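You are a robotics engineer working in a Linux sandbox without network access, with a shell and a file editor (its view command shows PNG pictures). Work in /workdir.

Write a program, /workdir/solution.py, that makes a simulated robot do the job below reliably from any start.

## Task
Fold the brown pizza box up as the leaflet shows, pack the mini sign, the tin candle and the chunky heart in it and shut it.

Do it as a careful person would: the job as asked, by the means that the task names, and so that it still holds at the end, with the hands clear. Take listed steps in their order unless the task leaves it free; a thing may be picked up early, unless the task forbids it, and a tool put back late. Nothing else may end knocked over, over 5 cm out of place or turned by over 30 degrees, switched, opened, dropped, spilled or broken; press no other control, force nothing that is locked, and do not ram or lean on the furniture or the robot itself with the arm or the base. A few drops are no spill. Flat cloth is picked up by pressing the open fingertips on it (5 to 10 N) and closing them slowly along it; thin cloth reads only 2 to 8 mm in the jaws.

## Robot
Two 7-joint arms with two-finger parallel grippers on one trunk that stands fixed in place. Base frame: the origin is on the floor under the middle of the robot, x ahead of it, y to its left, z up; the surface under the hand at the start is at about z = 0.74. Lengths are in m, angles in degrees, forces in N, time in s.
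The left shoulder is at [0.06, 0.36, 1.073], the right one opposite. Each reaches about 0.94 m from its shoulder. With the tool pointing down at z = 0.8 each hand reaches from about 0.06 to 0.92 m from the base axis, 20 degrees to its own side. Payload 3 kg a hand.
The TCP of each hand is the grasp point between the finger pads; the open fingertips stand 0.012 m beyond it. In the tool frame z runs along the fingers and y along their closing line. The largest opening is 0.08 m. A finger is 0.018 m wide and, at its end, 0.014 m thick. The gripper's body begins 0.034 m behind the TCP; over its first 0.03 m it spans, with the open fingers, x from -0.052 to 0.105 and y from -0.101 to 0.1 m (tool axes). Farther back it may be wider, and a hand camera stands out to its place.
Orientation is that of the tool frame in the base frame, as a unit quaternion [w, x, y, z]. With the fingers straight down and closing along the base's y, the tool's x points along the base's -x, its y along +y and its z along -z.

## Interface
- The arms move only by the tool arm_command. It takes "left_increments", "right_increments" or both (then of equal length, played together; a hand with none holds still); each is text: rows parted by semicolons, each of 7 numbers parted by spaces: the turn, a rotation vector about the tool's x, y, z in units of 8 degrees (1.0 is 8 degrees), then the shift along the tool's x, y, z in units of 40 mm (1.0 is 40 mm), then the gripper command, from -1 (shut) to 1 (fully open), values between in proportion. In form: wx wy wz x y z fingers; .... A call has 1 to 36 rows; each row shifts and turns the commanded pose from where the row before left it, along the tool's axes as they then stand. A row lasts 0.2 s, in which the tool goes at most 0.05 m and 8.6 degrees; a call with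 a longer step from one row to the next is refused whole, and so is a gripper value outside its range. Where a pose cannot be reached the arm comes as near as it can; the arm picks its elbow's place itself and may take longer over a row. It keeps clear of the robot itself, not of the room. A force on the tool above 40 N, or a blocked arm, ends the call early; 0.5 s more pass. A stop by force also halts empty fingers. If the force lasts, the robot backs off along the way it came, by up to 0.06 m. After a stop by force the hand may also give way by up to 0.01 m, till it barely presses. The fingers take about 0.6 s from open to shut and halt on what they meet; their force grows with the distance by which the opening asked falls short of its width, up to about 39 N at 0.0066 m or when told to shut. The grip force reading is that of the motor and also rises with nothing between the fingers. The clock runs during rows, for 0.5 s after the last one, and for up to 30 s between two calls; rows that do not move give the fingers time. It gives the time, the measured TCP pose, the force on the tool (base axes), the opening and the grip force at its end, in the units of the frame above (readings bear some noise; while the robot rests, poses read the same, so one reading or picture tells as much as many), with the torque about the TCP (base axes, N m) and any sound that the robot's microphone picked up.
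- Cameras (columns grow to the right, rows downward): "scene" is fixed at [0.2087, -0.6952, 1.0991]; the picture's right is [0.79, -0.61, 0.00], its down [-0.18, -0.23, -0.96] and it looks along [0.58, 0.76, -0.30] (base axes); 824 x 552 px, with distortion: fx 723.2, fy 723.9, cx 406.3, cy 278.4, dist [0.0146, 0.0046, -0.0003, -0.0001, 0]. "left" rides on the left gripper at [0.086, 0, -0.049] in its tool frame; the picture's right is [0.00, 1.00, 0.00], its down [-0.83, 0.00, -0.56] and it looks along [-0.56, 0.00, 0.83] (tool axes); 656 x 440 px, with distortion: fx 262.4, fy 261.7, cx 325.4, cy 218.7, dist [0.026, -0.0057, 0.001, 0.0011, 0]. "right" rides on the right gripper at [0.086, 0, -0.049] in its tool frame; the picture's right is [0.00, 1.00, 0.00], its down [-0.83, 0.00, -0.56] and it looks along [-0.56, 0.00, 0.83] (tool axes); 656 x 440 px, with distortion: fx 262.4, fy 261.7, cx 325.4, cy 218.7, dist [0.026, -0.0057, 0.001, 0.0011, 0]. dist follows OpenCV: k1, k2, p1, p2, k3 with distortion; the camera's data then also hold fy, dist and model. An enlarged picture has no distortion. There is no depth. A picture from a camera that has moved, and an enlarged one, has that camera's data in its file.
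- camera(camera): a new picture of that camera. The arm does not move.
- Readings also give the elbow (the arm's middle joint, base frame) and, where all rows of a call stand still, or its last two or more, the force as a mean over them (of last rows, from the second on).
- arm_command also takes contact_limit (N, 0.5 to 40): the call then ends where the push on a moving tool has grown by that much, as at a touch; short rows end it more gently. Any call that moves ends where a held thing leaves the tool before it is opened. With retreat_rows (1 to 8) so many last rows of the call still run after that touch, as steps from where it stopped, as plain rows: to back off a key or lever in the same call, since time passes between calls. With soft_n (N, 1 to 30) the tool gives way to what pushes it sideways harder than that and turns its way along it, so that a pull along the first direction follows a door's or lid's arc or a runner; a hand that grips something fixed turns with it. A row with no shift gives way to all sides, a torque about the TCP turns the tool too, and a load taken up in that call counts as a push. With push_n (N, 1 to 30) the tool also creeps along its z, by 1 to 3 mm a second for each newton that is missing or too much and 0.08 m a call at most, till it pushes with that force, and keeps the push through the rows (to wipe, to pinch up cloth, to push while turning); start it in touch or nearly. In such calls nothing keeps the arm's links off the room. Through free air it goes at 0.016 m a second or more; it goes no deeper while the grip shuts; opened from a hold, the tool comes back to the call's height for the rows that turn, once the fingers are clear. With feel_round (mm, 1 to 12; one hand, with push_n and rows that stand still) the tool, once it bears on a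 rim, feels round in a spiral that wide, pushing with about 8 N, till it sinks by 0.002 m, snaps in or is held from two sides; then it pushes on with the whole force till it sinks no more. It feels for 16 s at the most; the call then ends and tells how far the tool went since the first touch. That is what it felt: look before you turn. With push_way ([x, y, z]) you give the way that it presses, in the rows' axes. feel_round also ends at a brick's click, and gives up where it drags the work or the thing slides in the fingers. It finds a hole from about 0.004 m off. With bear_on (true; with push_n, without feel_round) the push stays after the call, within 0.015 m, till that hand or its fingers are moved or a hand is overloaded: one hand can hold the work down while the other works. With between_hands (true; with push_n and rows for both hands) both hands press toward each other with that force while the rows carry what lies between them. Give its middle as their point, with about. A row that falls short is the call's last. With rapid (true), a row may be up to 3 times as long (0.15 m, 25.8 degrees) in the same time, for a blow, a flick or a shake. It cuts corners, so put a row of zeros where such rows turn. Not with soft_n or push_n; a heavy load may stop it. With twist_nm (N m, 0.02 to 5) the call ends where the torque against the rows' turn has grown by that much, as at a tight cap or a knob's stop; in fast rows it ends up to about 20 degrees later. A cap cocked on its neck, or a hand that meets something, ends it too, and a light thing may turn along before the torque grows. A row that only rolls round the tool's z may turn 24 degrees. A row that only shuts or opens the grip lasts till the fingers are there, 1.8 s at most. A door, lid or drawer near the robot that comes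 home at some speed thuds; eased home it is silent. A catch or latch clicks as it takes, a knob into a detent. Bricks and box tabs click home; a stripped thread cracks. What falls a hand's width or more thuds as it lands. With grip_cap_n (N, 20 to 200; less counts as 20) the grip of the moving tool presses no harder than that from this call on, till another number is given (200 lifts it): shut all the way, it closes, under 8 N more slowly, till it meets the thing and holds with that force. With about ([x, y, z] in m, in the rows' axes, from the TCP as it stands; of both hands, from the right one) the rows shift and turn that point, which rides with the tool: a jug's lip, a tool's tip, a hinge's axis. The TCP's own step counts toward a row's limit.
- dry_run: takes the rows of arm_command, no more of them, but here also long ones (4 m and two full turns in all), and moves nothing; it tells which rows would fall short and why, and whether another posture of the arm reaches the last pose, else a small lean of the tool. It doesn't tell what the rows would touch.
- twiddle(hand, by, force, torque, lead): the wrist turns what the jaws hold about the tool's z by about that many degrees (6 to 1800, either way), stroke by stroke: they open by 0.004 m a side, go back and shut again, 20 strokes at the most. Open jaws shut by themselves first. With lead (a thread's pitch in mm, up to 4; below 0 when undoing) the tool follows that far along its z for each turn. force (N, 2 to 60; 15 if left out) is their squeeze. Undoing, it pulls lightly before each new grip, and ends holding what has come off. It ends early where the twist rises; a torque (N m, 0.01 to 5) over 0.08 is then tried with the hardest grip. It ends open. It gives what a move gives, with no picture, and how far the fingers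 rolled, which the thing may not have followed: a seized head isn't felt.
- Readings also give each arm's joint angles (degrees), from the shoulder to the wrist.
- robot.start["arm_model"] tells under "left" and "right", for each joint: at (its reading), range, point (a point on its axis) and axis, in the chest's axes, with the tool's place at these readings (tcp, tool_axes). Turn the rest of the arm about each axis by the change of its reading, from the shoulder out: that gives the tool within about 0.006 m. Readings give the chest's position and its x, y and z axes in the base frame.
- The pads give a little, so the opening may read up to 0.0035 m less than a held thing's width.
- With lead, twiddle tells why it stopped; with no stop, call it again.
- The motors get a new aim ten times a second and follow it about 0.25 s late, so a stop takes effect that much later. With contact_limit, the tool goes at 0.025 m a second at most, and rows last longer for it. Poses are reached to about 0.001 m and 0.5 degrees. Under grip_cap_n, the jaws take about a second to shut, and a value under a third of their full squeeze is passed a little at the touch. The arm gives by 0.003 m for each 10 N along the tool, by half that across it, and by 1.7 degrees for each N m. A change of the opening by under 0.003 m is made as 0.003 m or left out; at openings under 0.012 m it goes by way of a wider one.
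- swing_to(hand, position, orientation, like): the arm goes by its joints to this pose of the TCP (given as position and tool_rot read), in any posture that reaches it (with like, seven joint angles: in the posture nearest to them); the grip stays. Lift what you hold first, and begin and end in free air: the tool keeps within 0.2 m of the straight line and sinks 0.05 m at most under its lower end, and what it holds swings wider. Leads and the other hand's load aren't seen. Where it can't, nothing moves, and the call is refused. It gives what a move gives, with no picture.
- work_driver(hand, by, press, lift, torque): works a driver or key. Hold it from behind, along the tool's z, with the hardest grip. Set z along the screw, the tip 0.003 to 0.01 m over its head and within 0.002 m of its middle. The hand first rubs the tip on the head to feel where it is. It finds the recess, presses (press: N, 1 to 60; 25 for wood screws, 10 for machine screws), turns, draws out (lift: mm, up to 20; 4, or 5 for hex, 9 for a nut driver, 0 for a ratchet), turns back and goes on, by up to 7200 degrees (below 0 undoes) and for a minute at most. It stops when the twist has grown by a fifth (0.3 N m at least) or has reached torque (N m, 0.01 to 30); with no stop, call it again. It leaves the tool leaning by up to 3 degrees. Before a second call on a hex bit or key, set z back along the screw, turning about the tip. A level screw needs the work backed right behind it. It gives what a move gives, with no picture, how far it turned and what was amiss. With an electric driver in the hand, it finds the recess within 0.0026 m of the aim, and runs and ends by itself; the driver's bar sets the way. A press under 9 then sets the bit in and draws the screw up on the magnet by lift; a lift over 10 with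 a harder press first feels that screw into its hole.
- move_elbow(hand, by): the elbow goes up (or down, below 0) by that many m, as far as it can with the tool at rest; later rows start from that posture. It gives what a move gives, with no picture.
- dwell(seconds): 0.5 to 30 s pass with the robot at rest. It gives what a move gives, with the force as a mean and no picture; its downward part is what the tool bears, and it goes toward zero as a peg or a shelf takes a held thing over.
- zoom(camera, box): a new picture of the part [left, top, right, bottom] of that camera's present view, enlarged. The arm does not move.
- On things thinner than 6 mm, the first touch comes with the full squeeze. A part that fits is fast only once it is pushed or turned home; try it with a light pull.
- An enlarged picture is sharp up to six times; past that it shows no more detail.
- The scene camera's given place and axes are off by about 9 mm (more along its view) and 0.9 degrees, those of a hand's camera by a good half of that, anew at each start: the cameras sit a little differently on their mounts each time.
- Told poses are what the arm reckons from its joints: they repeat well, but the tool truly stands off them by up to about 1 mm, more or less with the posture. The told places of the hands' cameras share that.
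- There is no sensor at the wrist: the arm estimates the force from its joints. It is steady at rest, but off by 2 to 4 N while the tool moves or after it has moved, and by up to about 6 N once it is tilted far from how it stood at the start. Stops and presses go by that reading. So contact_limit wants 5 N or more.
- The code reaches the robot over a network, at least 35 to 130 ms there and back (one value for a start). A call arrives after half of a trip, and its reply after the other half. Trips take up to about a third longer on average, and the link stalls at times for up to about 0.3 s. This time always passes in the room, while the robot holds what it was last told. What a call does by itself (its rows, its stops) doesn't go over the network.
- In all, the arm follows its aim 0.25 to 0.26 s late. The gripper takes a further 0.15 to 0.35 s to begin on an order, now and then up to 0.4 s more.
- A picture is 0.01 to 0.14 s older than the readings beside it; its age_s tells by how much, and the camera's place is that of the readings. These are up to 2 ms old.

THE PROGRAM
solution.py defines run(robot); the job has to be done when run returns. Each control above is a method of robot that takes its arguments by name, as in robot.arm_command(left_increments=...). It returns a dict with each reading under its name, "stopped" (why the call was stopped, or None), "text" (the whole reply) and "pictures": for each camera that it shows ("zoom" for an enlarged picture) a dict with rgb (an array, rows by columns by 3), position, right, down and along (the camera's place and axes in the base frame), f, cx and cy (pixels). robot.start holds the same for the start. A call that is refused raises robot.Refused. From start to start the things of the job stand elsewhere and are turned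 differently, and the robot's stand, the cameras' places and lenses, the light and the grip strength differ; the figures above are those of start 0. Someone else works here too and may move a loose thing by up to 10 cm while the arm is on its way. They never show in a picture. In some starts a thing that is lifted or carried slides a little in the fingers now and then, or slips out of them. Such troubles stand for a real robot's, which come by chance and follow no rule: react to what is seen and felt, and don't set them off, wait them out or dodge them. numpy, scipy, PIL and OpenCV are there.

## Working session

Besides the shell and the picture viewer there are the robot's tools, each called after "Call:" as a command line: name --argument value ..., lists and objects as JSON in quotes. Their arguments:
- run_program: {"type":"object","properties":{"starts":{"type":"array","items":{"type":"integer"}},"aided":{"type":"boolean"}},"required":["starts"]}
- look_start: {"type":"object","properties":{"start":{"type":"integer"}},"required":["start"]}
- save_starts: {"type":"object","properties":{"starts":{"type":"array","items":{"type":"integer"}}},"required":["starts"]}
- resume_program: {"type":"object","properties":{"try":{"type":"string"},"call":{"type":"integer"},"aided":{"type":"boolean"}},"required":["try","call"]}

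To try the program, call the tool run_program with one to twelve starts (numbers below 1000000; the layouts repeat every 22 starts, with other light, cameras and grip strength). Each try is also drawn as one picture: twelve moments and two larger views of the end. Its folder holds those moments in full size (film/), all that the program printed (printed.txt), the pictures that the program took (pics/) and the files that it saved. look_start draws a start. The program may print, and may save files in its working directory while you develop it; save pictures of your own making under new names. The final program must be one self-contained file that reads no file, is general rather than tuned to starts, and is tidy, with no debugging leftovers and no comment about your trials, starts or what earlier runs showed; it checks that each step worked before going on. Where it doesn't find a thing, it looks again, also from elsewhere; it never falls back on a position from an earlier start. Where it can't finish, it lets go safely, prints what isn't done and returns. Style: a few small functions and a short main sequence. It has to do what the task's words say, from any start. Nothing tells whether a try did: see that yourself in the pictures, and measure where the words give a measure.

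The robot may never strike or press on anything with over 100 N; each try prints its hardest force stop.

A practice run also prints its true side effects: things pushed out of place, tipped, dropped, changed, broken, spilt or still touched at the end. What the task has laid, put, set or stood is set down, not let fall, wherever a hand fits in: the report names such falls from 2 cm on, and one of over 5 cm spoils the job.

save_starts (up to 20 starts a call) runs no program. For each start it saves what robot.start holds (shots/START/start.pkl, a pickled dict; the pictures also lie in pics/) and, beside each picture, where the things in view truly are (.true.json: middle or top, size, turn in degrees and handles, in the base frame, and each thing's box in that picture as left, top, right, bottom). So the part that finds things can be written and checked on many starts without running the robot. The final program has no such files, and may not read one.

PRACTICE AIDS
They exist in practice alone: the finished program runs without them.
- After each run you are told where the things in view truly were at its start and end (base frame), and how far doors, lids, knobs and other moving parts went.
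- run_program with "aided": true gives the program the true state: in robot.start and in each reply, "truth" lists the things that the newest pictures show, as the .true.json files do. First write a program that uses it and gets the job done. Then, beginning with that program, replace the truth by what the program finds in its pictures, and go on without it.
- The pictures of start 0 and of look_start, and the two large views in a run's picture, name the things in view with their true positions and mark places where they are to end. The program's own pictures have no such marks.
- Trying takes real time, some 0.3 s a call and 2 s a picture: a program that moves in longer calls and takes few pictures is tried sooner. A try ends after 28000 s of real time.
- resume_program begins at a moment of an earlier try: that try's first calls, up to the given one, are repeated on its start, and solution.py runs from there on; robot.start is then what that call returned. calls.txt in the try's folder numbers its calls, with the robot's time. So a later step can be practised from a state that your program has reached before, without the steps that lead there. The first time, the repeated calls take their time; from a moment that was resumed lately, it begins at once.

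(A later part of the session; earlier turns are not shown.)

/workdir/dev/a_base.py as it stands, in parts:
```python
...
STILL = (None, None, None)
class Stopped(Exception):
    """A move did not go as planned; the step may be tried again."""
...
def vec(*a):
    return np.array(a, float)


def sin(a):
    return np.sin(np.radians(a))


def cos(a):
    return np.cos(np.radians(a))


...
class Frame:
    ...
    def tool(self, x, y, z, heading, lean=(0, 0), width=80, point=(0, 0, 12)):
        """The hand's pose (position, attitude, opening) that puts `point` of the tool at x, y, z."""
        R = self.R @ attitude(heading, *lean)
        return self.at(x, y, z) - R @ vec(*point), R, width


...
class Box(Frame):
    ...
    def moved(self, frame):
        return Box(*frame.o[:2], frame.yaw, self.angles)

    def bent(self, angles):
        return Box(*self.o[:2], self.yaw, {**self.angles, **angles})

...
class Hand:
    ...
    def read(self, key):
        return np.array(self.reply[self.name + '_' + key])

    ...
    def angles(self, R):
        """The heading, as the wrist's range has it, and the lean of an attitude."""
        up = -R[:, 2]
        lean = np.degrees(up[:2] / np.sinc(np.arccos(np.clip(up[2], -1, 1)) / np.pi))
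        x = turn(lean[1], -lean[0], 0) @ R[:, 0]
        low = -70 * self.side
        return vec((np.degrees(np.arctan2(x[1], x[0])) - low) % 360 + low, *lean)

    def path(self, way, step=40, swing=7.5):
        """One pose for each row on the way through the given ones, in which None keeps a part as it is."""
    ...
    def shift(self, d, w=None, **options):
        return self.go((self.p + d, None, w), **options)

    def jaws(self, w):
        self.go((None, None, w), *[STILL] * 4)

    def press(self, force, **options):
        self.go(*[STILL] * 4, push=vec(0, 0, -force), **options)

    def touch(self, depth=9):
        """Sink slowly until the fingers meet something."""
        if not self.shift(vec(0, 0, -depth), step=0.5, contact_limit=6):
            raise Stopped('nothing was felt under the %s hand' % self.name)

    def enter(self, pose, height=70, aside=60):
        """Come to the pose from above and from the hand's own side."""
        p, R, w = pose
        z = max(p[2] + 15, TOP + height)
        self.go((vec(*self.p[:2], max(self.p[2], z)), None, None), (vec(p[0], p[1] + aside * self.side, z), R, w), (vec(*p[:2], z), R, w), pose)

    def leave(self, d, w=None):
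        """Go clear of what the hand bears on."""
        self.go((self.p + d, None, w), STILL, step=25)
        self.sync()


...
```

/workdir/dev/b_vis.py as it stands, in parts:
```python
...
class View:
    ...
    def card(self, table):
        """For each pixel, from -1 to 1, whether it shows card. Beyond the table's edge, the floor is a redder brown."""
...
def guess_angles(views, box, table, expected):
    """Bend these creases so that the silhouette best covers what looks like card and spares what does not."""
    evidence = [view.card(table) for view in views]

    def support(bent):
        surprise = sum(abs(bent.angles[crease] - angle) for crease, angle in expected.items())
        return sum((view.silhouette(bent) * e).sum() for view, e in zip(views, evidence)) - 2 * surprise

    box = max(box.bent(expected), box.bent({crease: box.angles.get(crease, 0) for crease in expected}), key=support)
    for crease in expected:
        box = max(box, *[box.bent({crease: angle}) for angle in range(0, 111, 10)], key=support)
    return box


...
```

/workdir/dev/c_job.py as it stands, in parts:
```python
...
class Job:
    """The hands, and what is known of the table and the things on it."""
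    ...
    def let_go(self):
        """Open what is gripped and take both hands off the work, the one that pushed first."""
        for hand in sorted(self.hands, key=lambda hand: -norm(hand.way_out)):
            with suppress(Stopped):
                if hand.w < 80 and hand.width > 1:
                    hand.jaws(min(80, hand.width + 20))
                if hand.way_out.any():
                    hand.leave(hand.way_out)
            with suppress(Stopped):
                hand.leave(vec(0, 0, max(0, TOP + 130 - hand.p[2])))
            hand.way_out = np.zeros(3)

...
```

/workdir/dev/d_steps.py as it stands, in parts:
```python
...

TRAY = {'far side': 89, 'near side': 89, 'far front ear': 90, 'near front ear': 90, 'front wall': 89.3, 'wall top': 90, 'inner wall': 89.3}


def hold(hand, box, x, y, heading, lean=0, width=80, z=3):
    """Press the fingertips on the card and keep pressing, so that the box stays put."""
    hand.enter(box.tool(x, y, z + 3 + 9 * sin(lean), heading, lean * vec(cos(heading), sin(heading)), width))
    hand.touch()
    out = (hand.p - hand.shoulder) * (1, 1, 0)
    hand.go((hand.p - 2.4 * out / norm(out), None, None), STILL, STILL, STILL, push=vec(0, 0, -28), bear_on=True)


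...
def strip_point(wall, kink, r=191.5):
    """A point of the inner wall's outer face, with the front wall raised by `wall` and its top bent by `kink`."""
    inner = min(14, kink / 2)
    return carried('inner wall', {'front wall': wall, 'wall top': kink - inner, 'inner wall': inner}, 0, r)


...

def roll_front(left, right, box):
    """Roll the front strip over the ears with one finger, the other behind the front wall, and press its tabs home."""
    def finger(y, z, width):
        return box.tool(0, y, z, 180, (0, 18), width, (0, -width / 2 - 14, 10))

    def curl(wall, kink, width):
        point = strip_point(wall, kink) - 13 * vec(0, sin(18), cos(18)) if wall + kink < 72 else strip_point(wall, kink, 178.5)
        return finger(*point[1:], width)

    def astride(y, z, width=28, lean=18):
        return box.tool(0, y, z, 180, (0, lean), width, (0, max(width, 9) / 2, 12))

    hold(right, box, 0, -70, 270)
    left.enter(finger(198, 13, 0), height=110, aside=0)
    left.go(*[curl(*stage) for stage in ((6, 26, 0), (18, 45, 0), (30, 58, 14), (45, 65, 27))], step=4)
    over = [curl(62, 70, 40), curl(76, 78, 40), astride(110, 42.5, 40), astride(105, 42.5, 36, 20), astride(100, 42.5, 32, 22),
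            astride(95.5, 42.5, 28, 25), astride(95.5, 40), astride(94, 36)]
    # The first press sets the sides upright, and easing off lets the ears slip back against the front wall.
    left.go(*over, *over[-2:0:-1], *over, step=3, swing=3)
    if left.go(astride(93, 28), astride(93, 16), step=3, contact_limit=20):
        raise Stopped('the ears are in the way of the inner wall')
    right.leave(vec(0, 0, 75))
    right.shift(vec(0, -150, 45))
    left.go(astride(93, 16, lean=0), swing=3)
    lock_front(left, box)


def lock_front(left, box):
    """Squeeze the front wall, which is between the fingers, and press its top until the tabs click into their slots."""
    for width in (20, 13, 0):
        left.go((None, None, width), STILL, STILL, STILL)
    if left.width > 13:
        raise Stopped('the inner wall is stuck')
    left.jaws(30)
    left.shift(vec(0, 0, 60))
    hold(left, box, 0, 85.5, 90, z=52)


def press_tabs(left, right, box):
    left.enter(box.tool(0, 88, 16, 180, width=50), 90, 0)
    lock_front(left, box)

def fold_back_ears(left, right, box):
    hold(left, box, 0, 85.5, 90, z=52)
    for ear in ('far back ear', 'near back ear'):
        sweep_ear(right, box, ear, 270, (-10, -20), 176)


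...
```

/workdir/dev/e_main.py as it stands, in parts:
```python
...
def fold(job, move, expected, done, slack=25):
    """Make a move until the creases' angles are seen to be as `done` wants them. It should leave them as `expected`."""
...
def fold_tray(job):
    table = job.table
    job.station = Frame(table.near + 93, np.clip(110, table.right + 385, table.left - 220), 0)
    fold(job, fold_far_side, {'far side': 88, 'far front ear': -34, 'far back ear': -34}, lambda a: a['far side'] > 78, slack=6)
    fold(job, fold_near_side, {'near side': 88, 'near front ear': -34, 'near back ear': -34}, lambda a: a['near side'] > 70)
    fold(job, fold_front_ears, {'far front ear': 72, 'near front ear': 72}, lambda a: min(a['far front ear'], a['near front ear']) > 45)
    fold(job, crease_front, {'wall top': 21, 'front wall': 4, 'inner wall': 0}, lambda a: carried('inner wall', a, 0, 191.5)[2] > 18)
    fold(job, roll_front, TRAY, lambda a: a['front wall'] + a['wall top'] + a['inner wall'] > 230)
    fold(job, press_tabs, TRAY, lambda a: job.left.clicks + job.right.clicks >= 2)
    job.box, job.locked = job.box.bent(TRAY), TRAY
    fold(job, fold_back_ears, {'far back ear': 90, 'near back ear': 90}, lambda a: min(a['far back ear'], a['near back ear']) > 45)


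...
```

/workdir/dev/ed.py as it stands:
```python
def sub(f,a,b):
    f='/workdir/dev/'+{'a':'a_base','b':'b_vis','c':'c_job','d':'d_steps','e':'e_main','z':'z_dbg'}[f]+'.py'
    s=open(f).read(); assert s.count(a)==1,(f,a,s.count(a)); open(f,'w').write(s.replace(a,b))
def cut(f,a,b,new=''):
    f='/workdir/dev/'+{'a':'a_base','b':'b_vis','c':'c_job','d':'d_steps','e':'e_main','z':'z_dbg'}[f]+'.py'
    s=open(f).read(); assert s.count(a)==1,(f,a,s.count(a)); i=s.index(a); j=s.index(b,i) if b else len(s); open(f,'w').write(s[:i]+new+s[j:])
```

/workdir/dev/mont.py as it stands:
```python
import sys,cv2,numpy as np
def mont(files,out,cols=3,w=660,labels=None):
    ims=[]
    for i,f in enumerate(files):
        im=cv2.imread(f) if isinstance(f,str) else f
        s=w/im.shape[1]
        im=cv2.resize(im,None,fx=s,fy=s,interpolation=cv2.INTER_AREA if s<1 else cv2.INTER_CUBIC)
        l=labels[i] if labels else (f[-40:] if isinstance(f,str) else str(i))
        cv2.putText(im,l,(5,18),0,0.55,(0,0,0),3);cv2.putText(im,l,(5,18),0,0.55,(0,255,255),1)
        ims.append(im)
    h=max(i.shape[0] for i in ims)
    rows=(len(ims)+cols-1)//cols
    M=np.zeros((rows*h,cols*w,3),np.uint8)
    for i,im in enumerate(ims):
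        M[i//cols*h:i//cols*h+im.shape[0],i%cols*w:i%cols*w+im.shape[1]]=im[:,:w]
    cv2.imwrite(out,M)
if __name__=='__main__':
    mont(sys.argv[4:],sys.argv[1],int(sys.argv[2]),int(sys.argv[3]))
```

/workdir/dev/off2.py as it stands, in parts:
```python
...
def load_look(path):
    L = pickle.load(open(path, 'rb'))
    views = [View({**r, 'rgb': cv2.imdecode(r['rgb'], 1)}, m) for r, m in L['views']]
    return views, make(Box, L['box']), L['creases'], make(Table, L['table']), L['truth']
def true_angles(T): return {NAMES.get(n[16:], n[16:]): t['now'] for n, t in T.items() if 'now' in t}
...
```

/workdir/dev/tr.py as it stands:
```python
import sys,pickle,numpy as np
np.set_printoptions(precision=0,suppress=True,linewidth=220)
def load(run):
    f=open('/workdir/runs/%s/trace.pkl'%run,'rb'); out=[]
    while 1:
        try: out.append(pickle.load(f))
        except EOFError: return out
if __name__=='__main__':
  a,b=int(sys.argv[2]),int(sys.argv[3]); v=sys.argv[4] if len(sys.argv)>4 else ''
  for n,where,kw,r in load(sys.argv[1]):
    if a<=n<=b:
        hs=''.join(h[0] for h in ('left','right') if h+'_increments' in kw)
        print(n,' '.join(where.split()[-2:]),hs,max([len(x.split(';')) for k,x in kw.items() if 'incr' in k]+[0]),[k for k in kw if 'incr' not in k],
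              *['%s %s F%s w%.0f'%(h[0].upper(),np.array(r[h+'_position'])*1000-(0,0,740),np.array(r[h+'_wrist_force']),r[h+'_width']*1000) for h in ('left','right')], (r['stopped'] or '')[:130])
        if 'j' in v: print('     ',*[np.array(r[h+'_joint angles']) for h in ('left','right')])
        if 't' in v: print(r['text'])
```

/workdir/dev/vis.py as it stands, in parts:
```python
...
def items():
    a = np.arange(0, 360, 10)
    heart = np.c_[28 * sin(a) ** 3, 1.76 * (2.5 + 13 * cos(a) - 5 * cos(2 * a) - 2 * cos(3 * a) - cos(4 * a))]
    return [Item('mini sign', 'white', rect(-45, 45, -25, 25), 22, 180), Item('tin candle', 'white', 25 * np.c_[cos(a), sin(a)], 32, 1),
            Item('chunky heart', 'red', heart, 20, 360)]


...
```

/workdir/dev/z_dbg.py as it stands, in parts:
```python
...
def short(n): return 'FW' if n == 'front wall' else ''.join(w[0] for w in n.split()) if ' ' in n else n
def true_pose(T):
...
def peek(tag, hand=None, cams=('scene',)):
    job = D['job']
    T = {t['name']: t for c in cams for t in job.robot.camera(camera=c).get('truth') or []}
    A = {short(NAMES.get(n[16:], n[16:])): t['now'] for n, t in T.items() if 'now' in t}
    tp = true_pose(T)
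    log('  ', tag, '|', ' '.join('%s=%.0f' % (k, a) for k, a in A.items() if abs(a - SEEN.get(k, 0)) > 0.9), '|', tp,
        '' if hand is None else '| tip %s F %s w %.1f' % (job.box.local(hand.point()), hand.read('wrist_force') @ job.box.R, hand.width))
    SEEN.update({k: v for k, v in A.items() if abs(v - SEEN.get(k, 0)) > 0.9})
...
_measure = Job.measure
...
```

```bash
cd /workdir; python - <<'E'
import sys; sys.path.insert(0,'dev')
from tr import *
np.set_printoptions(precision=2)
for n,w,kw,r in load('116_start14'):
    print(n,w.split()[-2:],np.array(r['left_position'])*1000-(0,0,740),r['left_wrist_force'],r['left_torque'],r['left_width'],r['left_finger_force'])
print()
for n,w,kw,r in load('109_start6'):
    if 151<=n<=160: print(n,w.split()[-2:],np.array(r['left_position'])*1000-(0,0,740),r['left_wrist_force'],r['left_torque'],r['left_width'],r['left_finger_force'],[l for l in r['text'].split('\n') if 'heard' in l])
E
ls runs/116_start14/pics | tail
```

```text
111 ['_run_code:88', '_g:1408'] [647.3 179.1  27.2] [1.2, 1.0, 5.3] [-0.02, -0.07, -0.16] 0.0286 2.3
112 ['jaws:239', '_g:1408'] [647.2 179.3  27.8] [-0.9, 2.5, 5.8] [-0.5, -0.42, -0.12] 0.0189 22.3
114 ['_run_code:88', '_g:1408'] [646.1 181.5  28.1] [-0.7, -0.4, -0.4] [0.13, -0.17, -0.18] 0.0115 26.3
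116 ['_run_code:88', '_g:1408'] [647.3 179.7  27.7] [-0.3, 1.5, 5.8] [0.0, 0.06, -0.27] 0.0091 18.6
118 ['jaws:239', '_g:1408'] [647.3 179.9  27.7] [1.4, 0.2, 1.6] [0.0, 0.13, -0.26] 0.0122 0.1
120 ['_run_code:88', '_g:1408'] [646.  179.6  20.8] [1.4, 0.3, 1.2] [-0.06, 0.23, -0.1] 0.0122 0.2
121 ['shift:236', '_g:1408'] [647.2 179.6  19.1] [0.6, 0.8, 2.0] [-0.06, 0.04, -0.08] 0.0122 0.1
123 ['press:242', '_g:1408'] [647.9 179.6  18.8] [-6.6, 3.4, 20.8] [-0.08, -0.37, -0.2] 0.0122 0.1
125 ['jaws:239', '_g:1408'] [648.  179.3  19. ] [-0.2, 0.6, 4.1] [-0.13, -0.03, -0.13] 0.0795 0.1
126 ['leave:257', '_g:1408'] [646.3 179.8 121.1] [1.6, 0.4, 0.2] [-0.21, 0.08, -0.1] 0.0795 0.0
127 ['jaws:239', '_g:1408'] [646.2 179.7 120.9] [1.6, 0.5, 0.2] [-0.21, 0.09, -0.1] 0.0795 0.0
128 ['leave:257', '_g:1408'] [646.3 179.7 120.9] [1.6, 1.0, 0.0] [-0.27, 0.09, -0.09] 0.0795 0.1

151 ['roll_front:1049', '_g:1398'] [546.1 186.8  27.6] [1.0, 0.8, 2.1] [-0.13, 0.21, 0.05] 0.0284 1.8 []
152 ['lock_front:1056', '_g:1398'] [545.6 185.9  27.7] [1.7, 1.2, 1.3] [-0.39, 0.23, -0.1] 0.0223 10.9 []
153 ['lock_front:1056', '_g:1398'] [545.5 185.4  28.1] [1.1, -0.3, 2.3] [-0.49, 0.23, -0.01] 0.0189 22.4 []
154 ['lock_front:1056', '_g:1398'] [546.1 186.   28.5] [-4.1, 1.1, 15.0] [0.31, 0.3, -0.12] 0.009 38.6 []
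155 ['jaws:238', '_g:1398'] [545.5 186.   27.5] [0.9, -0.8, -0.5] [0.19, 0.16, 0.18] 0.0301 0.1 []
156 ['shift:235', '_g:1398'] [545.7 186.2  87.3] [1.2, 0.2, -1.6] [0.15, 0.18, -0.02] 0.0301 0.0 []
157 ['enter:252', '_g:1398'] [546.  192.6  65.8] [0.2, -1.5, -0.3] [0.15, 0.21, 0.07] 0.0799 0.2 []
158 ['shift:235', '_g:1398'] [546.  192.4  64.7] [0.0, -0.4, 0.8] [0.08, 0.09, 0.08] 0.0799 0.0 ['heard: click, click']
159 ['hold:887', '_g:1398'] [545.9 192.5  63.4] [-0.6, -0.1, 27.0] [-0.17, 0.29, 0.06] 0.0799 0.0 []
160 ['leave:256', '_g:1398'] [543.2 193.3 117.1] [-0.4, -1.6, -3.0] [0.09, 0.18, -0.03] 0.0799 0.1 []
162_scene.json
162_scene.png
164_scene.json
164_scene.png
167_scene.json
167_scene.png
169_scene.json
169_scene.png
174_scene.json
174_scene.png
```

```bash
cd /workdir; cat > /tmp/lock.py <<'E'
def go(job):
    left, right, box = job.left, job.right, job.box
    def pinch(lean, width, z=15):
        return box.tool(0, 80, z + 10 * sin(lean), 180, (0, lean), width)
    def pk(t): peek(t + ' grip %.0f' % left.read('finger_force'), left)
    left.go(pinch(-3, 28), STILL)
    left.jaws(0)
    for i in range(4):
        left.go(pinch(8, 0), STILL, STILL, pinch(0, 0), STILL, STILL, swing=3)
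        pk('back')
        if left.width < 11.5: break
    left.jaws(14)
    pk('loose')
    left.go(pinch(0, left.w, 10), step=3)
    left.touch(7)
    left.jaws(0)
    pk('shut')
    left.press(25)
    pk('pressed')
    left.go((None, None, 13), *[STILL] * 6, push=vec(0, 0, -25))
    pk('opened')
    left.jaws(80)
    job.let_go()
    pk('end')
E
sh dev/build res 114_start14 109 < /tmp/lock.py
```

```text
(no output)
```

Call:
resume_program --try "114_start14" --call 121 --aided true

```text
start 14: the program ran to its end; ended at 316 s after 19 calls; force stops 0; side effects: none; picture: runs/117_start14/film.png
truly, at the start (base frame, m): brown pizza box middle [0.695, 0.056, 0.741], turned 176.0 degrees; mini sign middle [0.638, -0.411, 0.751], turned 47.0 degrees; brown pizza box inside top [0.695, 0.055, 0.743], turned 176.0 degrees; tin candle middle [0.736, -0.363, 0.756], turned -15.0 degrees; chunky heart middle [0.904, 0.314, 0.75], turned 3.0 degrees; brown pizza box right front ear middle [0.593, 0.181, 0.741], turned to -0.0 degrees (shut 90.0, open 0.0); brown pizza box right side middle [0.585, 0.064, 0.741], turned to 0.0 degrees (shut 90.0, open 0.0); brown pizza box wall top middle [0.705, 0.199, 0.741], turned to -0.0 degrees (shut 90.0, open 0.0); brown pizza box front wall middle [0.703, 0.172, 0.741], turned to -0.0 degrees (shut 90.0, open 0.0); brown pizza box inner wall middle [0.707, 0.226, 0.741], turned to 0.0 degrees (shut 90.0, open 0.0); brown pizza box lid flap middle [0.671, -0.275, 0.741], turned to 0.0 degrees (shut 90.0, open 0.0); brown pizza box right lid wing middle [0.578, -0.165, 0.741], turned to 0.0 degrees (shut 90.0, open 0.0); brown pizza box lid middle [0.679, -0.169, 0.741], turned to 0.0 degrees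 (shut 90.0, open 0.0); brown pizza box right back ear middle [0.577, -0.051, 0.741], turned to 0.0 degrees (shut 90.0, open 0.0); brown pizza box left front ear middle [0.814, 0.166, 0.741], turned to -0.0 degrees (shut 90.0, open 0.0); brown pizza box left lid wing middle [0.779, -0.18, 0.741], turned to 0.0 degrees (shut 90.0, open 0.0)
truly, at the end (base frame, m): brown pizza box middle [0.652, 0.091, 0.742], turned -178.0 degrees; mini sign middle [0.638, -0.411, 0.751], turned 47.0 degrees; brown pizza box inside top [0.652, 0.089, 0.743], turned -178.0 degrees; tin candle middle [0.736, -0.363, 0.756], turned -15.0 degrees; chunky heart middle [0.904, 0.314, 0.75], turned 3.0 degrees; brown pizza box wall top middle [0.649, 0.179, 0.79], turned to 89.6 degrees (shut 90.0, open 0.0); brown pizza box inner wall middle [0.65, 0.175, 0.766], turned to 89.5 degrees (shut 90.0, open 0.0); brown pizza box front wall middle [0.649, 0.182, 0.766], turned to 89.4 degrees (shut 90.0, open 0.0); brown pizza box right front ear middle [0.592, 0.177, 0.766], turned to 89.6 degrees (shut 90.0, open 0.0); brown pizza box left front ear middle [0.707, 0.181, 0.766], turned to 89.6 degrees (shut 90.0, open 0.0); brown pizza box lid middle [0.659, -0.136, 0.741], turned to 0.0 degrees (shut 90.0, open 0.0); brown pizza box right side middle [0.565, 0.088, 0.766], turned to 89.4 degrees (shut 90.0, open 0.0); brown pizza box left side middle [0.739, 0.093, 0.766], turned to 89.6 degrees (shut 90.0, open 0.0); brown pizza box right lid wing middle [0.558, -0.142, 0.742], turned to 0.2 degrees (shut 90.0, open 0.0); brown pizza box back wall middle [0.656, -0.025, 0.742], turned to -0.0 degrees (shut 90.0, open 0.0); brown pizza box left lid wing middle [0.76, -0.136, 0.742], turned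 to 0.2 degrees (shut 90.0, open 0.0)
truly, parts that move: brown pizza box right front ear turns from 90 (shut) to 0 (open) degrees: -0 at the start, -0 to 90 on the way, 89.6 at the end; brown pizza box right side turns from 90 (shut) to 0 (open) degrees: 0 at the start, 0 to 90.2 on the way, 89.4 at the end; brown pizza box wall top turns from 90 (shut) to 0 (open) degrees: -0 at the start, -0 to 97.8 on the way, 89.6 at the end; brown pizza box front wall turns from 90 (shut) to 0 (open) degrees: -0 at the start, -0 to 90.5 on the way, 89.4 at the end; brown pizza box inner wall turns from 90 (shut) to 0 (open) degrees: 0 at the start, 0 to 108.2 on the way, 89.5 at the end; brown pizza box lid flap turns from 90 (shut) to 0 (open) degrees: 0 at the start, 0 to 0.1 on the way, 0.1 at the end; brown pizza box right lid wing turns from 90 (shut) to 0 (open) degrees: 0 at the start, 0 to 0.2 on the way, 0.2 at the end; brown pizza box lid turns from 90 (shut) to 0 (open) degrees: 0 at the start, -0.1 to 0.1 on the way, 0 at the end
113/296s    back grip 27 | iw=108 FW=90 wt=72 nfe=90 ns=90 fs=90 nbe=-36 fbe=-37 | [650.6  91.    1.8] | tip [-0.  80.2 15.7] F [-0.8  0.2  4.7] w 9.1
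115/298s    loose grip 0 | iw=102 wt=77 | [650.4  91.6   1.6] | tip [-0.  80.5 15.7] F [0.4 0.3 0.7] w 14.1
117/302s    heard: click, click
119/304s    shut grip 27 | iw=99 wt=81 | [650.8  90.8   1.9] | tip [-0.3 80.1  5.9] F [0.6 2.  1.2] w 9.1
121/306s    pressed grip 27 |  | [651.4  90.6   1.6] | tip [ 0.5 80.   6. ] F [-5.7  2.8 24.3] w 9.1
123/308s    opened grip 0 | iw=90 wt=90 | [651.6  90.6   1.6] | tip [ 1.  78.5  4.7] F [-7.3  1.6 23.8] w 13.1
128/315s    end grip 0 |  | [652.2  90.6   1.8] | tip [ -0.8  80.  105.1] F [-0.1  0.2 -0.1] w 80.0
```

```bash
cd /workdir; python - <<'E'
exec(open('/workdir/dev/ed.py').read())
cut('d', "def roll_front(", "def fold_back_ears(",
'''def roll_front(left, right, box):
    """Roll the front strip over the ears with one finger, while the other raises the front wall from behind."""
    def curl(wall, kink, width=0, lean=18):
        point = strip_point(wall, kink) - 13 * vec(0, sin(18), cos(18)) if wall + kink < 72 else strip_point(wall, kink, 178.5)
        return box.tool(0, *point[1:], 180, (0, lean), width, (0, -width / 2 - 14, 10))

    def astride(y, z, width, lean):
        return box.tool(0, y, z, 180, (0, lean), width, (0, width / 2, 12))

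    hold(right, box, 0, -70, 270)
    left.enter(box.tool(0, 198, 13, 180, (0, 18), 0, (0, -14, 10)), height=110, aside=0)
    left.go(curl(6, 26), curl(18, 45), curl(30, 58, 14, 25), curl(45, 65, 44, 38), step=4, swing=4)
    raised, pressed = astride(95.5, 42, 40, 40), astride(94.5, 41, 40, 14)
    left.go(astride(134, 35, 44, 40), astride(126, 32, 44, 40), astride(112, 38, 42, 40), raised, step=4)
    # The first press sets the sides upright, and easing off lets the ears slip back against the front wall.
    left.go(pressed, STILL, raised, STILL, pressed, swing=4)
    if left.go(astride(94, 35, 37, 14), astride(93, 27, 32, 15), astride(93, 16, 28, 18), step=2, contact_limit=18):
        raise Stopped('the ears are in the way of the inner wall')
    right.leave(vec(0, 0, 75))
    right.shift(vec(0, -150, 45))
    lock_front(left, box)


def lock_front(left, box):
    """Squeeze the inner wall against the front wall, and press its tabs into their slots with the palm."""
    def pinch(width, lean=0, z=15):
        return box.tool(0, 80, z + 10 * sin(lean), 180, (0, lean), width)

    left.go(pinch(28, -3), STILL, swing=3)
    left.jaws(0)
    for _ in range(5):
        # Rocking the hand lifts the tabs over the base.
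        left.go(pinch(0, 8), STILL, STILL, pinch(0), STILL, STILL, swing=3)
        if left.width < 11.5:
            break
    else:
        raise Stopped('the inner wall is stuck')
    left.jaws(14)
    left.go(pinch(14, z=10), step=3)
    left.touch(8)
    left.jaws(0)
    left.press(25)
    left.go((None, None, 13), *[STILL] * 6, push=vec(0, 0, -25))


''')
sub('c', """                if hand.w < 80 and hand.width > 1:
                    hand.jaws(min(80, hand.width + 20))
""", """                if hand.w < 80 and hand.width > 1:
                    hand.jaws(80 if hand.w else min(80, hand.width + 25))
""")
E
cat dev/t10.py; cat dev/off2.py
```

```text
exec(open('/workdir/dev/off2.py').read())
log=lambda *a: None
def show(tag,views,box,cr,table,T):
    g=guess_angles(views,box,table,cr); locked=box.angles.get('front wall')==89.3 and 'front wall' not in cr
    f=fit_box(views,g,[c for c in g.angles if not(locked and c in TRAY)]); A=true_angles(T); tp=true_pose(T)
    print(tag, f and tp is not None and vec(*f.o[:2],f.yaw)-tp, ' '.join('%s=%.0f/%s(%s)'%(short(c),g.angles[c],'%.0f'%f.angles[c] if f else '-','%.0f'%A[c] if c in A else '') for c in cr))
for run in sys.argv[1:]:
    fs=sorted(glob.glob('/workdir/runs/%s/look_*.pkl'%run),key=lambda f:int(f.split('_')[-1][:-4])); prev=None
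    for f in fs:
        views,box,cr,table,T=load_look(f)
        if cr:
            show(f[14:-4],views,box,cr,table,T)
            if prev and prev[2]!=cr: show('      undone',prev[0],box,cr,table,prev[4])
        prev=views,box,cr,table,T
import sys, json, glob, pickle, time
for f in ('a_base', 'b_vis', 'c_job', 'd_steps', 'e_main', 'z_dbg'): exec(open(f'/workdir/dev/{f}.py').read())
sys.path.insert(0, '/workdir/dev')
from mont import mont
def make(cls, d):
    o = cls.__new__(cls); o.__dict__.update(d); return o
def pic(path):
    d = json.load(open(path + '.json')); d['rgb'] = cv2.imread(path + '.png')[..., ::-1].copy(); return d
def load_look(path):
    L = pickle.load(open(path, 'rb'))
    views = [View({**r, 'rgb': cv2.imdecode(r['rgb'], 1)}, m) for r, m in L['views']]
    return views, make(Box, L['box']), L['creases'], make(Table, L['table']), L['truth']
def true_angles(T): return {NAMES.get(n[16:], n[16:]): t['now'] for n, t in T.items() if 'now' in t}
def draw(view, box, marks=True, mode='rgb'):
    im = np.clip(view.rgb[..., ::-1] * 130, 0, 255).astype(np.uint8).copy() if mode == 'rgb' else np.repeat(np.clip(getattr(view, mode) * 255, 0, 255).astype(np.uint8)[..., None], 3, 2)
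    if box is not None:
        for face in box.faces():
            cv2.polylines(im, [np.round(view.pixel(box.panel(*face)) * 16).astype(np.int32)], True, (0, 255, 0), 1, cv2.LINE_AA, 4)
        if marks:
            for _, name, points, seen, across in edge_marks(view, box, 6):
                for p in seen: cv2.circle(im, tuple(np.round(p).astype(int)), 1, (0, 0, 255), -1)
    return im
```

```bash
cd /workdir; python - <<'E'
exec(open('/workdir/dev/ed.py').read())
sub('b', """    box = max(box.bent(expected), box.bent({crease: box.angles.get(crease, 0) for crease in expected}), key=support)
""", """    sprung, unchanged = ({crease: 0.55 * angle for crease, angle in expected.items()}, {crease: box.angles.get(crease, 0) for crease in expected})
    box = max([box.bent(angles).moved(box.sub(0, y, 0)) for angles in (expected, sprung, unchanged) for y in range(-36, 37, 12)], key=support)
""")
sub('b', '''"""Bend these creases so that the silhouette best covers what looks like card and spares what does not."""''',
 '''"""Bend these creases and slide the box lengthwise, so that its silhouette best covers what looks like card."""''')
sub('e', """    fold(job, roll_front, TRAY, lambda a: a['front wall'] + a['wall top'] + a['inner wall'] > 230)
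    fold(job, press_tabs, TRAY, lambda a: job.left.clicks + job.right.clicks >= 2)
""", """    fold(job, roll_front, FRONT, lambda a: a['front wall'] > 75 and job.left.clicks + job.right.clicks >= 2)
""")
sub('d', """TRAY = {'far side': 89, 'near side': 89, 'far front ear': 90, 'near front ear': 90, 'front wall': 89.3, 'wall top': 90, 'inner wall': 89.3}
""", """FRONT = {'front wall': 89.3, 'wall top': 90, 'inner wall': 89.3}
TRAY = {**FRONT, 'far side': 89, 'near side': 89, 'far front ear': 90, 'near front ear': 90}
""")
E
cat > dev/t10.py <<'E'
exec(open('/workdir/dev/off2.py').read())
log=lambda *a: None
def show(tag,views,box,cr,table,T):
    if len(cr)==7: cr=FRONT
    job=Job.__new__(Job); job.box=box; job.table=table; job.locked=TRAY if box.angles.get('front wall')==89.3 and 'front wall' not in cr else {}
    t=time.time(); f=_measure(job,views,box,cr); A=true_angles(T); tp=true_pose(T)
    print(tag, f and tp is not None and vec(*f.o[:2],f.yaw)-tp, ' '.join('%s=%s(%s)'%(short(c),'%.0f'%f.angles[c] if f else '-','%.0f'%A[c] if c in A else '') for c in cr), '%.1fs'%(time.time()-t), flush=True)
for run in sys.argv[1:]:
    fs=sorted(glob.glob('/workdir/runs/%s/look_*.pkl'%run),key=lambda f:int(f.split('_')[-1][:-4]))
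    for f in fs:
        views,box,cr,table,T=load_look(f)
        show(f[14:-4],views,box,cr,table,T)
E
(python dev/t10.py 106_start11 114_start12 114_start6 > /tmp/a.txt &  python dev/t10.py 106_start1 114_start14 109_start14 > /tmp/b.txt; wait); cat /tmp/a.txt /tmp/b.txt | sed 's/_start/s/; s/look_//'
```

```text
106s11/51 [-0.5  1.6 -0.5]  0.7s
106s11/60 [ 0.   1.3 -0.6]  0.7s
106s11/71 [ 0.1  0.9 -0.5]  0.7s
106s11/94 [ 0.1  0.7 -0.5] fs=73(74) ffe=-7(-8) fbe=-6(-8) 1.2s
106s11/107 [-0.5  1.1 -0.6] ns=35(30) nfe=2(-0) nbe=-2() 1.5s
106s11/121 [ 0.   0.7 -0.6] ns=72(75) nfe=-7(-10) nbe=-7() 1.5s
106s11/136 [ 0.1  0.8 -0.6] ffe=74(72) nfe=72(72) 1.4s
106s11/162 [ 0.1  1.4 -0.4] wt=27(20) FW=6(7) iw=-4(1) 1.7s
106s11/193 [-0.1  1.2 -0.3] FW=51(46) wt=48(55) iw=48(43) 1.6s
106s11/204 [ 0.2  1.4 -0.2]  1.3s
106s11/226 [ 0.4  1.6 -0.6] FW=50(46) wt=41(50) iw=51(43) 1.6s
106s11/257 [ 0.8  1.1 -0.3] FW=90(89) wt=91(90) iw=89(90) 1.6s
106s11/272 [ 0.6  1.3 -0.5] fbe=91() nbe=0() 1.0s
106s11/283 [ 0.1  1.5 -0.2]  0.8s
106s11/297 [ 0.   1.4 -0.3] fbe=91() nbe=0() 1.0s
106s11/308 [-0.2  1.4 -0.3]  0.8s
106s11/323 [-0.2  1.  -0.3] fbe=91() nbe=0() 1.0s
106s11/338 [-0.2  1.4 -0.4] fbe=91() nbe=0() 0.9s
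106s11/368 [-0.3  1.7 -0.1] fw=53(53) 0.9s
106s11/379 [-0.1  1.7 -0.6]  0.9s
106s11/393 [-0.3  1.6 -0.4] nw=44(46) 1.0s
106s11/416 [ 0.3  2.6 -0.2] flap=85(88) 1.2s
106s11/430 [-0.3  1.8 -0.4] bw=17() lid=-3(-1) 1.4s
106s11/442 [-0.1  1.   0.3] bw=36() lid=20(17) 1.4s
106s11/452 [ 1.8 -0.5  0.1]  1.2s
106s11/471 [ 1.5 -0.7  0.1]  1.2s
106s11/491 [ 1.4 -1.2 -0. ]  1.2s
106s11/510 [ 1.4 -2.  -0.2]  1.2s
106s11/529 [ 0.3 -0.2  0.3]  1.2s
106s11/540 [ 0.1 -1.3 -0.4] lid=69(70) bw=90() fw=79(87) nw=87(87) 1.4s
106s11/553 [ 0.1  0.8 -1.2] lid=90(92) bw=92() 1.1s
114s12/51 [-0.2 -0.   0.2]  0.6s
114s12/63 [-0.2 -0.1  0.4]  0.7s
114s12/73 [-0.4  0.3  0.4]  0.7s
114s12/97 [-0.9 -0.3  0.4] fs=88(88) ffe=-38(-38) fbe=-36() 1.3s
114s12/113 [-0.9  0.1  0. ] ns=85(87) nfe=-38(-37) nbe=-13() 1.6s
114s12/128 [-0.8  0.2  0.2] ffe=72(72) nfe=72(74) 1.4s
114s12/154 [-0.7 -0.4  0.4] wt=14(24) FW=11(5) iw=-4(1) 1.8s
114s12/175 [ 0.1 -0.3  0. ] FW=52(51) wt=45(56) iw=86(46) 1.7s
114s12/187 [-0.6 -0.3  0.5] FW=41(39) wt=49(44) iw=49(56) 1.5s
114s12/199 [-0.3 -0.4  0.6] FW=40(39) wt=48(44) iw=48(54) 1.7s
114s12/210 [-0.4 -0.4  0.4] FW=40(38) wt=50(44) iw=49(56) 1.6s
114s12/213 [-0.3 -0.8  0.4] FW=39(38) wt=49(44) iw=50(56) 1.7s
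114s12/216 [-0.2 -1.   0.4] FW=39(38) wt=49(44) iw=50(56) 1.6s
114s12/227 [-0.5 -0.4  0.1] FW=37(36) wt=50(46) iw=50(56) 1.6s
114s6/34 [ 0.7  0.5 -0.5]  0.6s
114s6/45 [ 0.7  0.5 -0.4]  0.6s
114s6/75 [ 0.8  0.7 -0.4] fs=89(88) ffe=-37(-38) fbe=-37() 1.2s
114s6/91 [ 0.5  1.1 -0.5] ns=88(88) nfe=-36(-38) nbe=-34() 1.6s
114s6/106 [ 0.6  1.  -0.4] ffe=71(73) nfe=68(73) 1.4s
114s6/132 [ 0.5  0.5 -0.6] wt=14(19) FW=13(8) iw=-3(1) 1.8s
114s6/159 [ 0.9  0.6 -0.3] FW=52(50) wt=51(51) iw=51(59) 1.6s
114s6/170 [ 0.9  0.2 -0.4]  1.6s
114s6/187 [ 0.7  0.5 -0.7] FW=52(51) wt=47(56) iw=46(38) 1.7s
114s6/201 [ 0.5  0.7 -0.5] FW=51(51) wt=46(56) iw=47(38) 1.8s
114s6/215 [ 0.3  0.4 -0.5] FW=50(51) wt=17(56) iw=79(38) 1.8s
106s1/34 [0.6 1.  0.4]  0.7s
106s1/44 [0.1 1.2 0.3]  0.6s
106s1/74 [-0.2  1.   0.3] fs=73(74) ffe=-6(-6) fbe=-6(-6) 1.1s
106s1/88 [-0.1  1.2  0.4] ns=72(75) nfe=-11(-10) nbe=-7() 1.4s
106s1/103 [-0.3  0.6  0.3] ffe=72(71) nfe=72(72) 1.4s
106s1/129 [0.  0.8 0.3] wt=20(25) FW=8(4) iw=0(4) 1.7s
106s1/147 [ 0.1 -2.3 -0.2] FW=52(49) wt=-2(39) iw=38(4) 1.4s
106s1/165 [-0.3 -2.4 -0.1] FW=53(49) wt=-3(39) iw=40(4) 1.5s
106s1/187 [0.4 0.8 0.3] FW=49(49) wt=20(50) iw=35(4) 1.5s
106s1/198 [0.4 0.6 0.5]  1.4s
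106s1/216 [ 0.3 -1.1  0. ] FW=55(51) wt=7(50) iw=43(4) 1.5s
114s14/17 [-1.   1.3  0.7]  0.7s
114s14/27 [-1.6  2.1  0.6]  0.7s
114s14/51 [-1.4  1.8  0.5] fs=88(87) ffe=-38(-38) fbe=-35() 1.3s
114s14/68 [-1.   1.4  0.6] ns=85(87) nfe=-38(-37) nbe=-19() 1.6s
114s14/83 [-1.3 -2.3  0.6] ffe=66(72) nfe=70(73) 1.5s
114s14/109 [-1.  -1.2  0.3] wt=9(25) FW=15(5) iw=-5(1) 1.8s
114s14/130 [-1.6 -1.4  0.4] FW=48(51) wt=47(56) iw=47(37) 1.8s
114s14/145 [-1.3 -1.6  0.4] FW=50(51) wt=1(56) iw=93(37) 1.8s
114s14/167 [-1.4 -1.8  0.5] FW=49(51) wt=51(56) iw=51(46) 1.6s
114s14/183 [-1.7 -1.8  0.4] FW=50(51) wt=48(56) iw=48(41) 1.6s
109s14/17 [-1.3  1.8  0.4]  0.7s
109s14/27 [-1.3 -0.9  0.3]  0.7s
109s14/50 [-1.7  1.1  0.5] fs=87(87) ffe=-37(-37) fbe=-34() 1.3s
109s14/66 [-1.7  1.   0.2] ns=84(87) nfe=-37(-36) nbe=-16() 1.7s
109s14/81 [-1.4 -1.6  0.3] ffe=68(72) nfe=71(74) 1.5s
109s14/107 [-0.7 -1.7  0.3] wt=12(25) FW=13(4) iw=-4(3) 1.8s
109s14/121 [-0.9 -1.5  0.4] FW=48(48) wt=13(36) iw=32(12) 1.8s
109s14/136 [-1.1 -1.5  0.5] FW=48(49) wt=40(44) iw=39(35) 1.7s
109s14/153 [ 2.4 -1.4 -0.3] FW=48(50) wt=40(46) iw=89(35) 1.7s
109s14/166 [-0.1 -1.1  0.3]  1.6s
109s14/175 [-0.5 -1.6  0.4]  1.6s
109s14/202 [-0.4 -1.1  0.3] FW=87(89) wt=91(88) iw=89(92) 1.8s
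```

```bash
cd /workdir; sh dev/build dbg
```

```text
(no output)
```

Call:
run_program --starts '[6,14]' --aided true

```text
start 6: the program ran to its end; ended at 892 s after 392 calls; force stops 5, the hardest at 40 N; side effects: none; picture: runs/118_start6/film.png
truly, at the start (base frame, m): brown pizza box middle [0.574, 0.095, 0.741], turned -177.0 degrees; mini sign middle [0.618, -0.327, 0.751], turned -92.0 degrees; brown pizza box inside top [0.574, 0.094, 0.743], turned -177.0 degrees; tin candle middle [0.844, -0.317, 0.756], turned -105.0 degrees; chunky heart middle [0.659, 0.348, 0.75], turned 83.0 degrees; brown pizza box front wall middle [0.567, 0.211, 0.741], turned to -0.0 degrees (shut 90.0, open 0.0); brown pizza box wall top middle [0.566, 0.238, 0.741], turned to -0.0 degrees (shut 90.0, open 0.0); brown pizza box inner wall middle [0.564, 0.265, 0.741], turned to 0.0 degrees (shut 90.0, open 0.0); brown pizza box left front ear middle [0.678, 0.219, 0.741], turned to -0.0 degrees (shut 90.0, open 0.0); brown pizza box left side middle [0.684, 0.102, 0.741], turned to 0.0 degrees (shut 90.0, open 0.0); brown pizza box right front ear middle [0.457, 0.206, 0.741], turned to -0.0 degrees (shut 90.0, open 0.0); brown pizza box right lid wing middle [0.486, -0.139, 0.741], turned to 0.0 degrees (shut 90.0, open 0.0); brown pizza box right side middle [0.463, 0.089, 0.741], turned to -0.0 degrees (shut 90.0, open 0.0); brown pizza box lid flap middle [0.593, -0.236, 0.741], turned to 0.0 degrees (shut 90.0, open 0.0); brown pizza box lid middle [0.587, -0.131, 0.741], turned to 0.0 degrees (shut 90.0, open 0.0); brown pizza box back wall middle [0.58, -0.02, 0.741], turned to -0.0 degrees (shut 90.0, open 0.0)
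truly, at the end (base frame, m): brown pizza box middle [0.541, 0.113, 0.742], turned -179.0 degrees; mini sign middle [0.69, -0.345, 0.751], turned -95.0 degrees; brown pizza box inside top [0.541, 0.111, 0.743], turned -179.0 degrees; tin candle middle [0.844, -0.317, 0.756], turned -105.0 degrees; chunky heart middle [0.659, 0.348, 0.75], turned 83.0 degrees; brown pizza box wall top middle [0.54, 0.201, 0.79], turned to 87.6 degrees (shut 90.0, open 0.0); brown pizza box front wall middle [0.54, 0.205, 0.766], turned to 89.4 degrees (shut 90.0, open 0.0); brown pizza box inner wall middle [0.54, 0.198, 0.766], turned to 91.5 degrees (shut 90.0, open 0.0); brown pizza box left front ear middle [0.598, 0.202, 0.766], turned to 89.6 degrees (shut 90.0, open 0.0); brown pizza box right front ear middle [0.482, 0.2, 0.766], turned to 89.6 degrees (shut 90.0, open 0.0); brown pizza box lid flap middle [0.547, -0.219, 0.746], turned to 13.8 degrees (shut 90.0, open 0.0); brown pizza box left lid wing middle [0.638, -0.115, 0.756], turned to 52.1 degrees (shut 90.0, open 0.0); brown pizza box lid middle [0.545, -0.113, 0.741], turned to 0.0 degrees (shut 90.0, open 0.0); brown pizza box right lid wing middle [0.451, -0.118, 0.756], turned to 49.6 degrees (shut 90.0, open 0.0); brown pizza box left side middle [0.628, 0.114, 0.766], turned to 89.1 degrees (shut 90.0, open 0.0); brown pizza box right side middle [0.454, 0.111, 0.766], turned to 89.1 degrees (shut 90.0, open 0.0)
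truly, parts that move: brown pizza box front wall turns from 90 (shut) to 0 (open) degrees: -0 at the start, -0 to 91.3 on the way, 89.4 at the end; brown pizza box wall top turns from 90 (shut) to 0 (open) degrees: -0 at the start, -0 to 94.5 on the way, 87.6 at the end; brown pizza box inner wall turns from 90 (shut) to 0 (open) degrees: 0 at the start, 0 to 114.7 on the way, 91.5 at the end; brown pizza box left front ear turns from 90 (shut) to 0 (open) degrees: -0 at the start, -76.9 to 97.7 on the way, 89.6 at the end; brown pizza box left side turns from 90 (shut) to 0 (open) degrees: 0 at the start, 0 to 160.5 on the way, 89.1 at the end; brown pizza box right front ear turns from 90 (shut) to 0 (open) degrees: -0 at the start, -76.3 to 100.2 on the way, 89.6 at the end; brown pizza box right lid wing turns from 90 (shut) to 0 (open) degrees: 0 at the start, 0 to 94.9 on the way, 49.6 at the end; brown pizza box right side turns from 90 (shut) to 0 (open) degrees: -0 at the start, -0 to 160.4 on the way, 89.1 at the end
Not done: fold the lid and the back wall, pack the items, shut the lid ("fold flap" did not work).

start 14: the program ran to its end; ended at 525 s after 219 calls; force stops 0; side effects: none; picture: runs/118_start14/film.png
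truly, at the start (base frame, m): brown pizza box middle [0.695, 0.056, 0.741], turned 176.0 degrees; mini sign middle [0.638, -0.411, 0.751], turned 47.0 degrees; brown pizza box inside top [0.695, 0.055, 0.743], turned 176.0 degrees; tin candle middle [0.736, -0.363, 0.756], turned -15.0 degrees; chunky heart middle [0.904, 0.314, 0.75], turned 3.0 degrees; brown pizza box right front ear middle [0.593, 0.181, 0.741], turned to -0.0 degrees (shut 90.0, open 0.0); brown pizza box right side middle [0.585, 0.064, 0.741], turned to 0.0 degrees (shut 90.0, open 0.0); brown pizza box wall top middle [0.705, 0.199, 0.741], turned to -0.0 degrees (shut 90.0, open 0.0); brown pizza box front wall middle [0.703, 0.172, 0.741], turned to -0.0 degrees (shut 90.0, open 0.0); brown pizza box inner wall middle [0.707, 0.226, 0.741], turned to 0.0 degrees (shut 90.0, open 0.0); brown pizza box lid flap middle [0.671, -0.275, 0.741], turned to 0.0 degrees (shut 90.0, open 0.0); brown pizza box right lid wing middle [0.578, -0.165, 0.741], turned to 0.0 degrees (shut 90.0, open 0.0); brown pizza box lid middle [0.679, -0.169, 0.741], turned to 0.0 degrees (shut 90.0, open 0.0); brown pizza box right back ear middle [0.577, -0.051, 0.741], turned to 0.0 degrees (shut 90.0, open 0.0); brown pizza box left front ear middle [0.814, 0.166, 0.741], turned to -0.0 degrees (shut 90.0, open 0.0); brown pizza box left lid wing middle [0.779, -0.18, 0.741], turned to 0.0 degrees (shut 90.0, open 0.0)
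truly, at the end (base frame, m): brown pizza box middle [0.659, 0.061, 0.741], turned -177.0 degrees; mini sign middle [0.638, -0.411, 0.751], turned 47.0 degrees; brown pizza box inside top [0.659, 0.059, 0.743], turned -177.0 degrees; tin candle middle [0.736, -0.363, 0.756], turned -15.0 degrees; chunky heart middle [0.904, 0.314, 0.75], turned 3.0 degrees; brown pizza box inner wall middle [0.654, 0.16, 0.793], turned to 71.2 degrees (shut 90.0, open 0.0); brown pizza box wall top middle [0.653, 0.182, 0.782], turned to 39.7 degrees (shut 90.0, open 0.0); brown pizza box front wall middle [0.654, 0.168, 0.76], turned to 51.2 degrees (shut 90.0, open 0.0); brown pizza box left front ear middle [0.714, 0.154, 0.767], turned to 84.6 degrees (shut 90.0, open 0.0); brown pizza box right front ear middle [0.596, 0.149, 0.767], turned to 84.6 degrees (shut 90.0, open 0.0); brown pizza box lid flap middle [0.674, -0.271, 0.742], turned to 0.1 degrees (shut 90.0, open 0.0); brown pizza box lid middle [0.669, -0.165, 0.741], turned to -0.0 degrees (shut 90.0, open 0.0); brown pizza box left lid wing middle [0.77, -0.164, 0.742], turned to 0.2 degrees (shut 90.0, open 0.0); brown pizza box right lid wing middle [0.569, -0.173, 0.742], turned to 0.2 degrees (shut 90.0, open 0.0); brown pizza box left side middle [0.747, 0.065, 0.766], turned to 86.7 degrees (shut 90.0, open 0.0); brown pizza box right side middle [0.571, 0.057, 0.766], turned to 86.7 degrees (shut 90.0, open 0.0)
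truly, parts that move: brown pizza box right front ear turns from 90 (shut) to 0 (open) degrees: -0 at the start, -75.1 to 98.6 on the way, 84.6 at the end; brown pizza box right side turns from 90 (shut) to 0 (open) degrees: 0 at the start, -0.1 to 160 on the way, 86.7 at the end; brown pizza box wall top turns from 90 (shut) to 0 (open) degrees: -0 at the start, -0 to 70.3 on the way, 39.7 at the end; brown pizza box front wall turns from 90 (shut) to 0 (open) degrees: -0 at the start, -0 to 91.5 on the way, 51.2 at the end; brown pizza box inner wall turns from 90 (shut) to 0 (open) degrees: 0 at the start, 0 to 121.1 on the way, 71.2 at the end; brown pizza box lid flap turns from 90 (shut) to 0 (open) degrees: 0 at the start, 0 to 0.1 on the way, 0.1 at the end; brown pizza box right lid wing turns from 90 (shut) to 0 (open) degrees: 0 at the start, 0 to 0.2 on the way, 0.2 at the end; brown pizza box lid turns from 90 (shut) to 0 (open) degrees: 0 at the start, -1.1 to 0.1 on the way, -0 at the end
Not done: fold the tray, fold the lid and the back wall, pack the items, shut the lid ("roll front" did not work).
```

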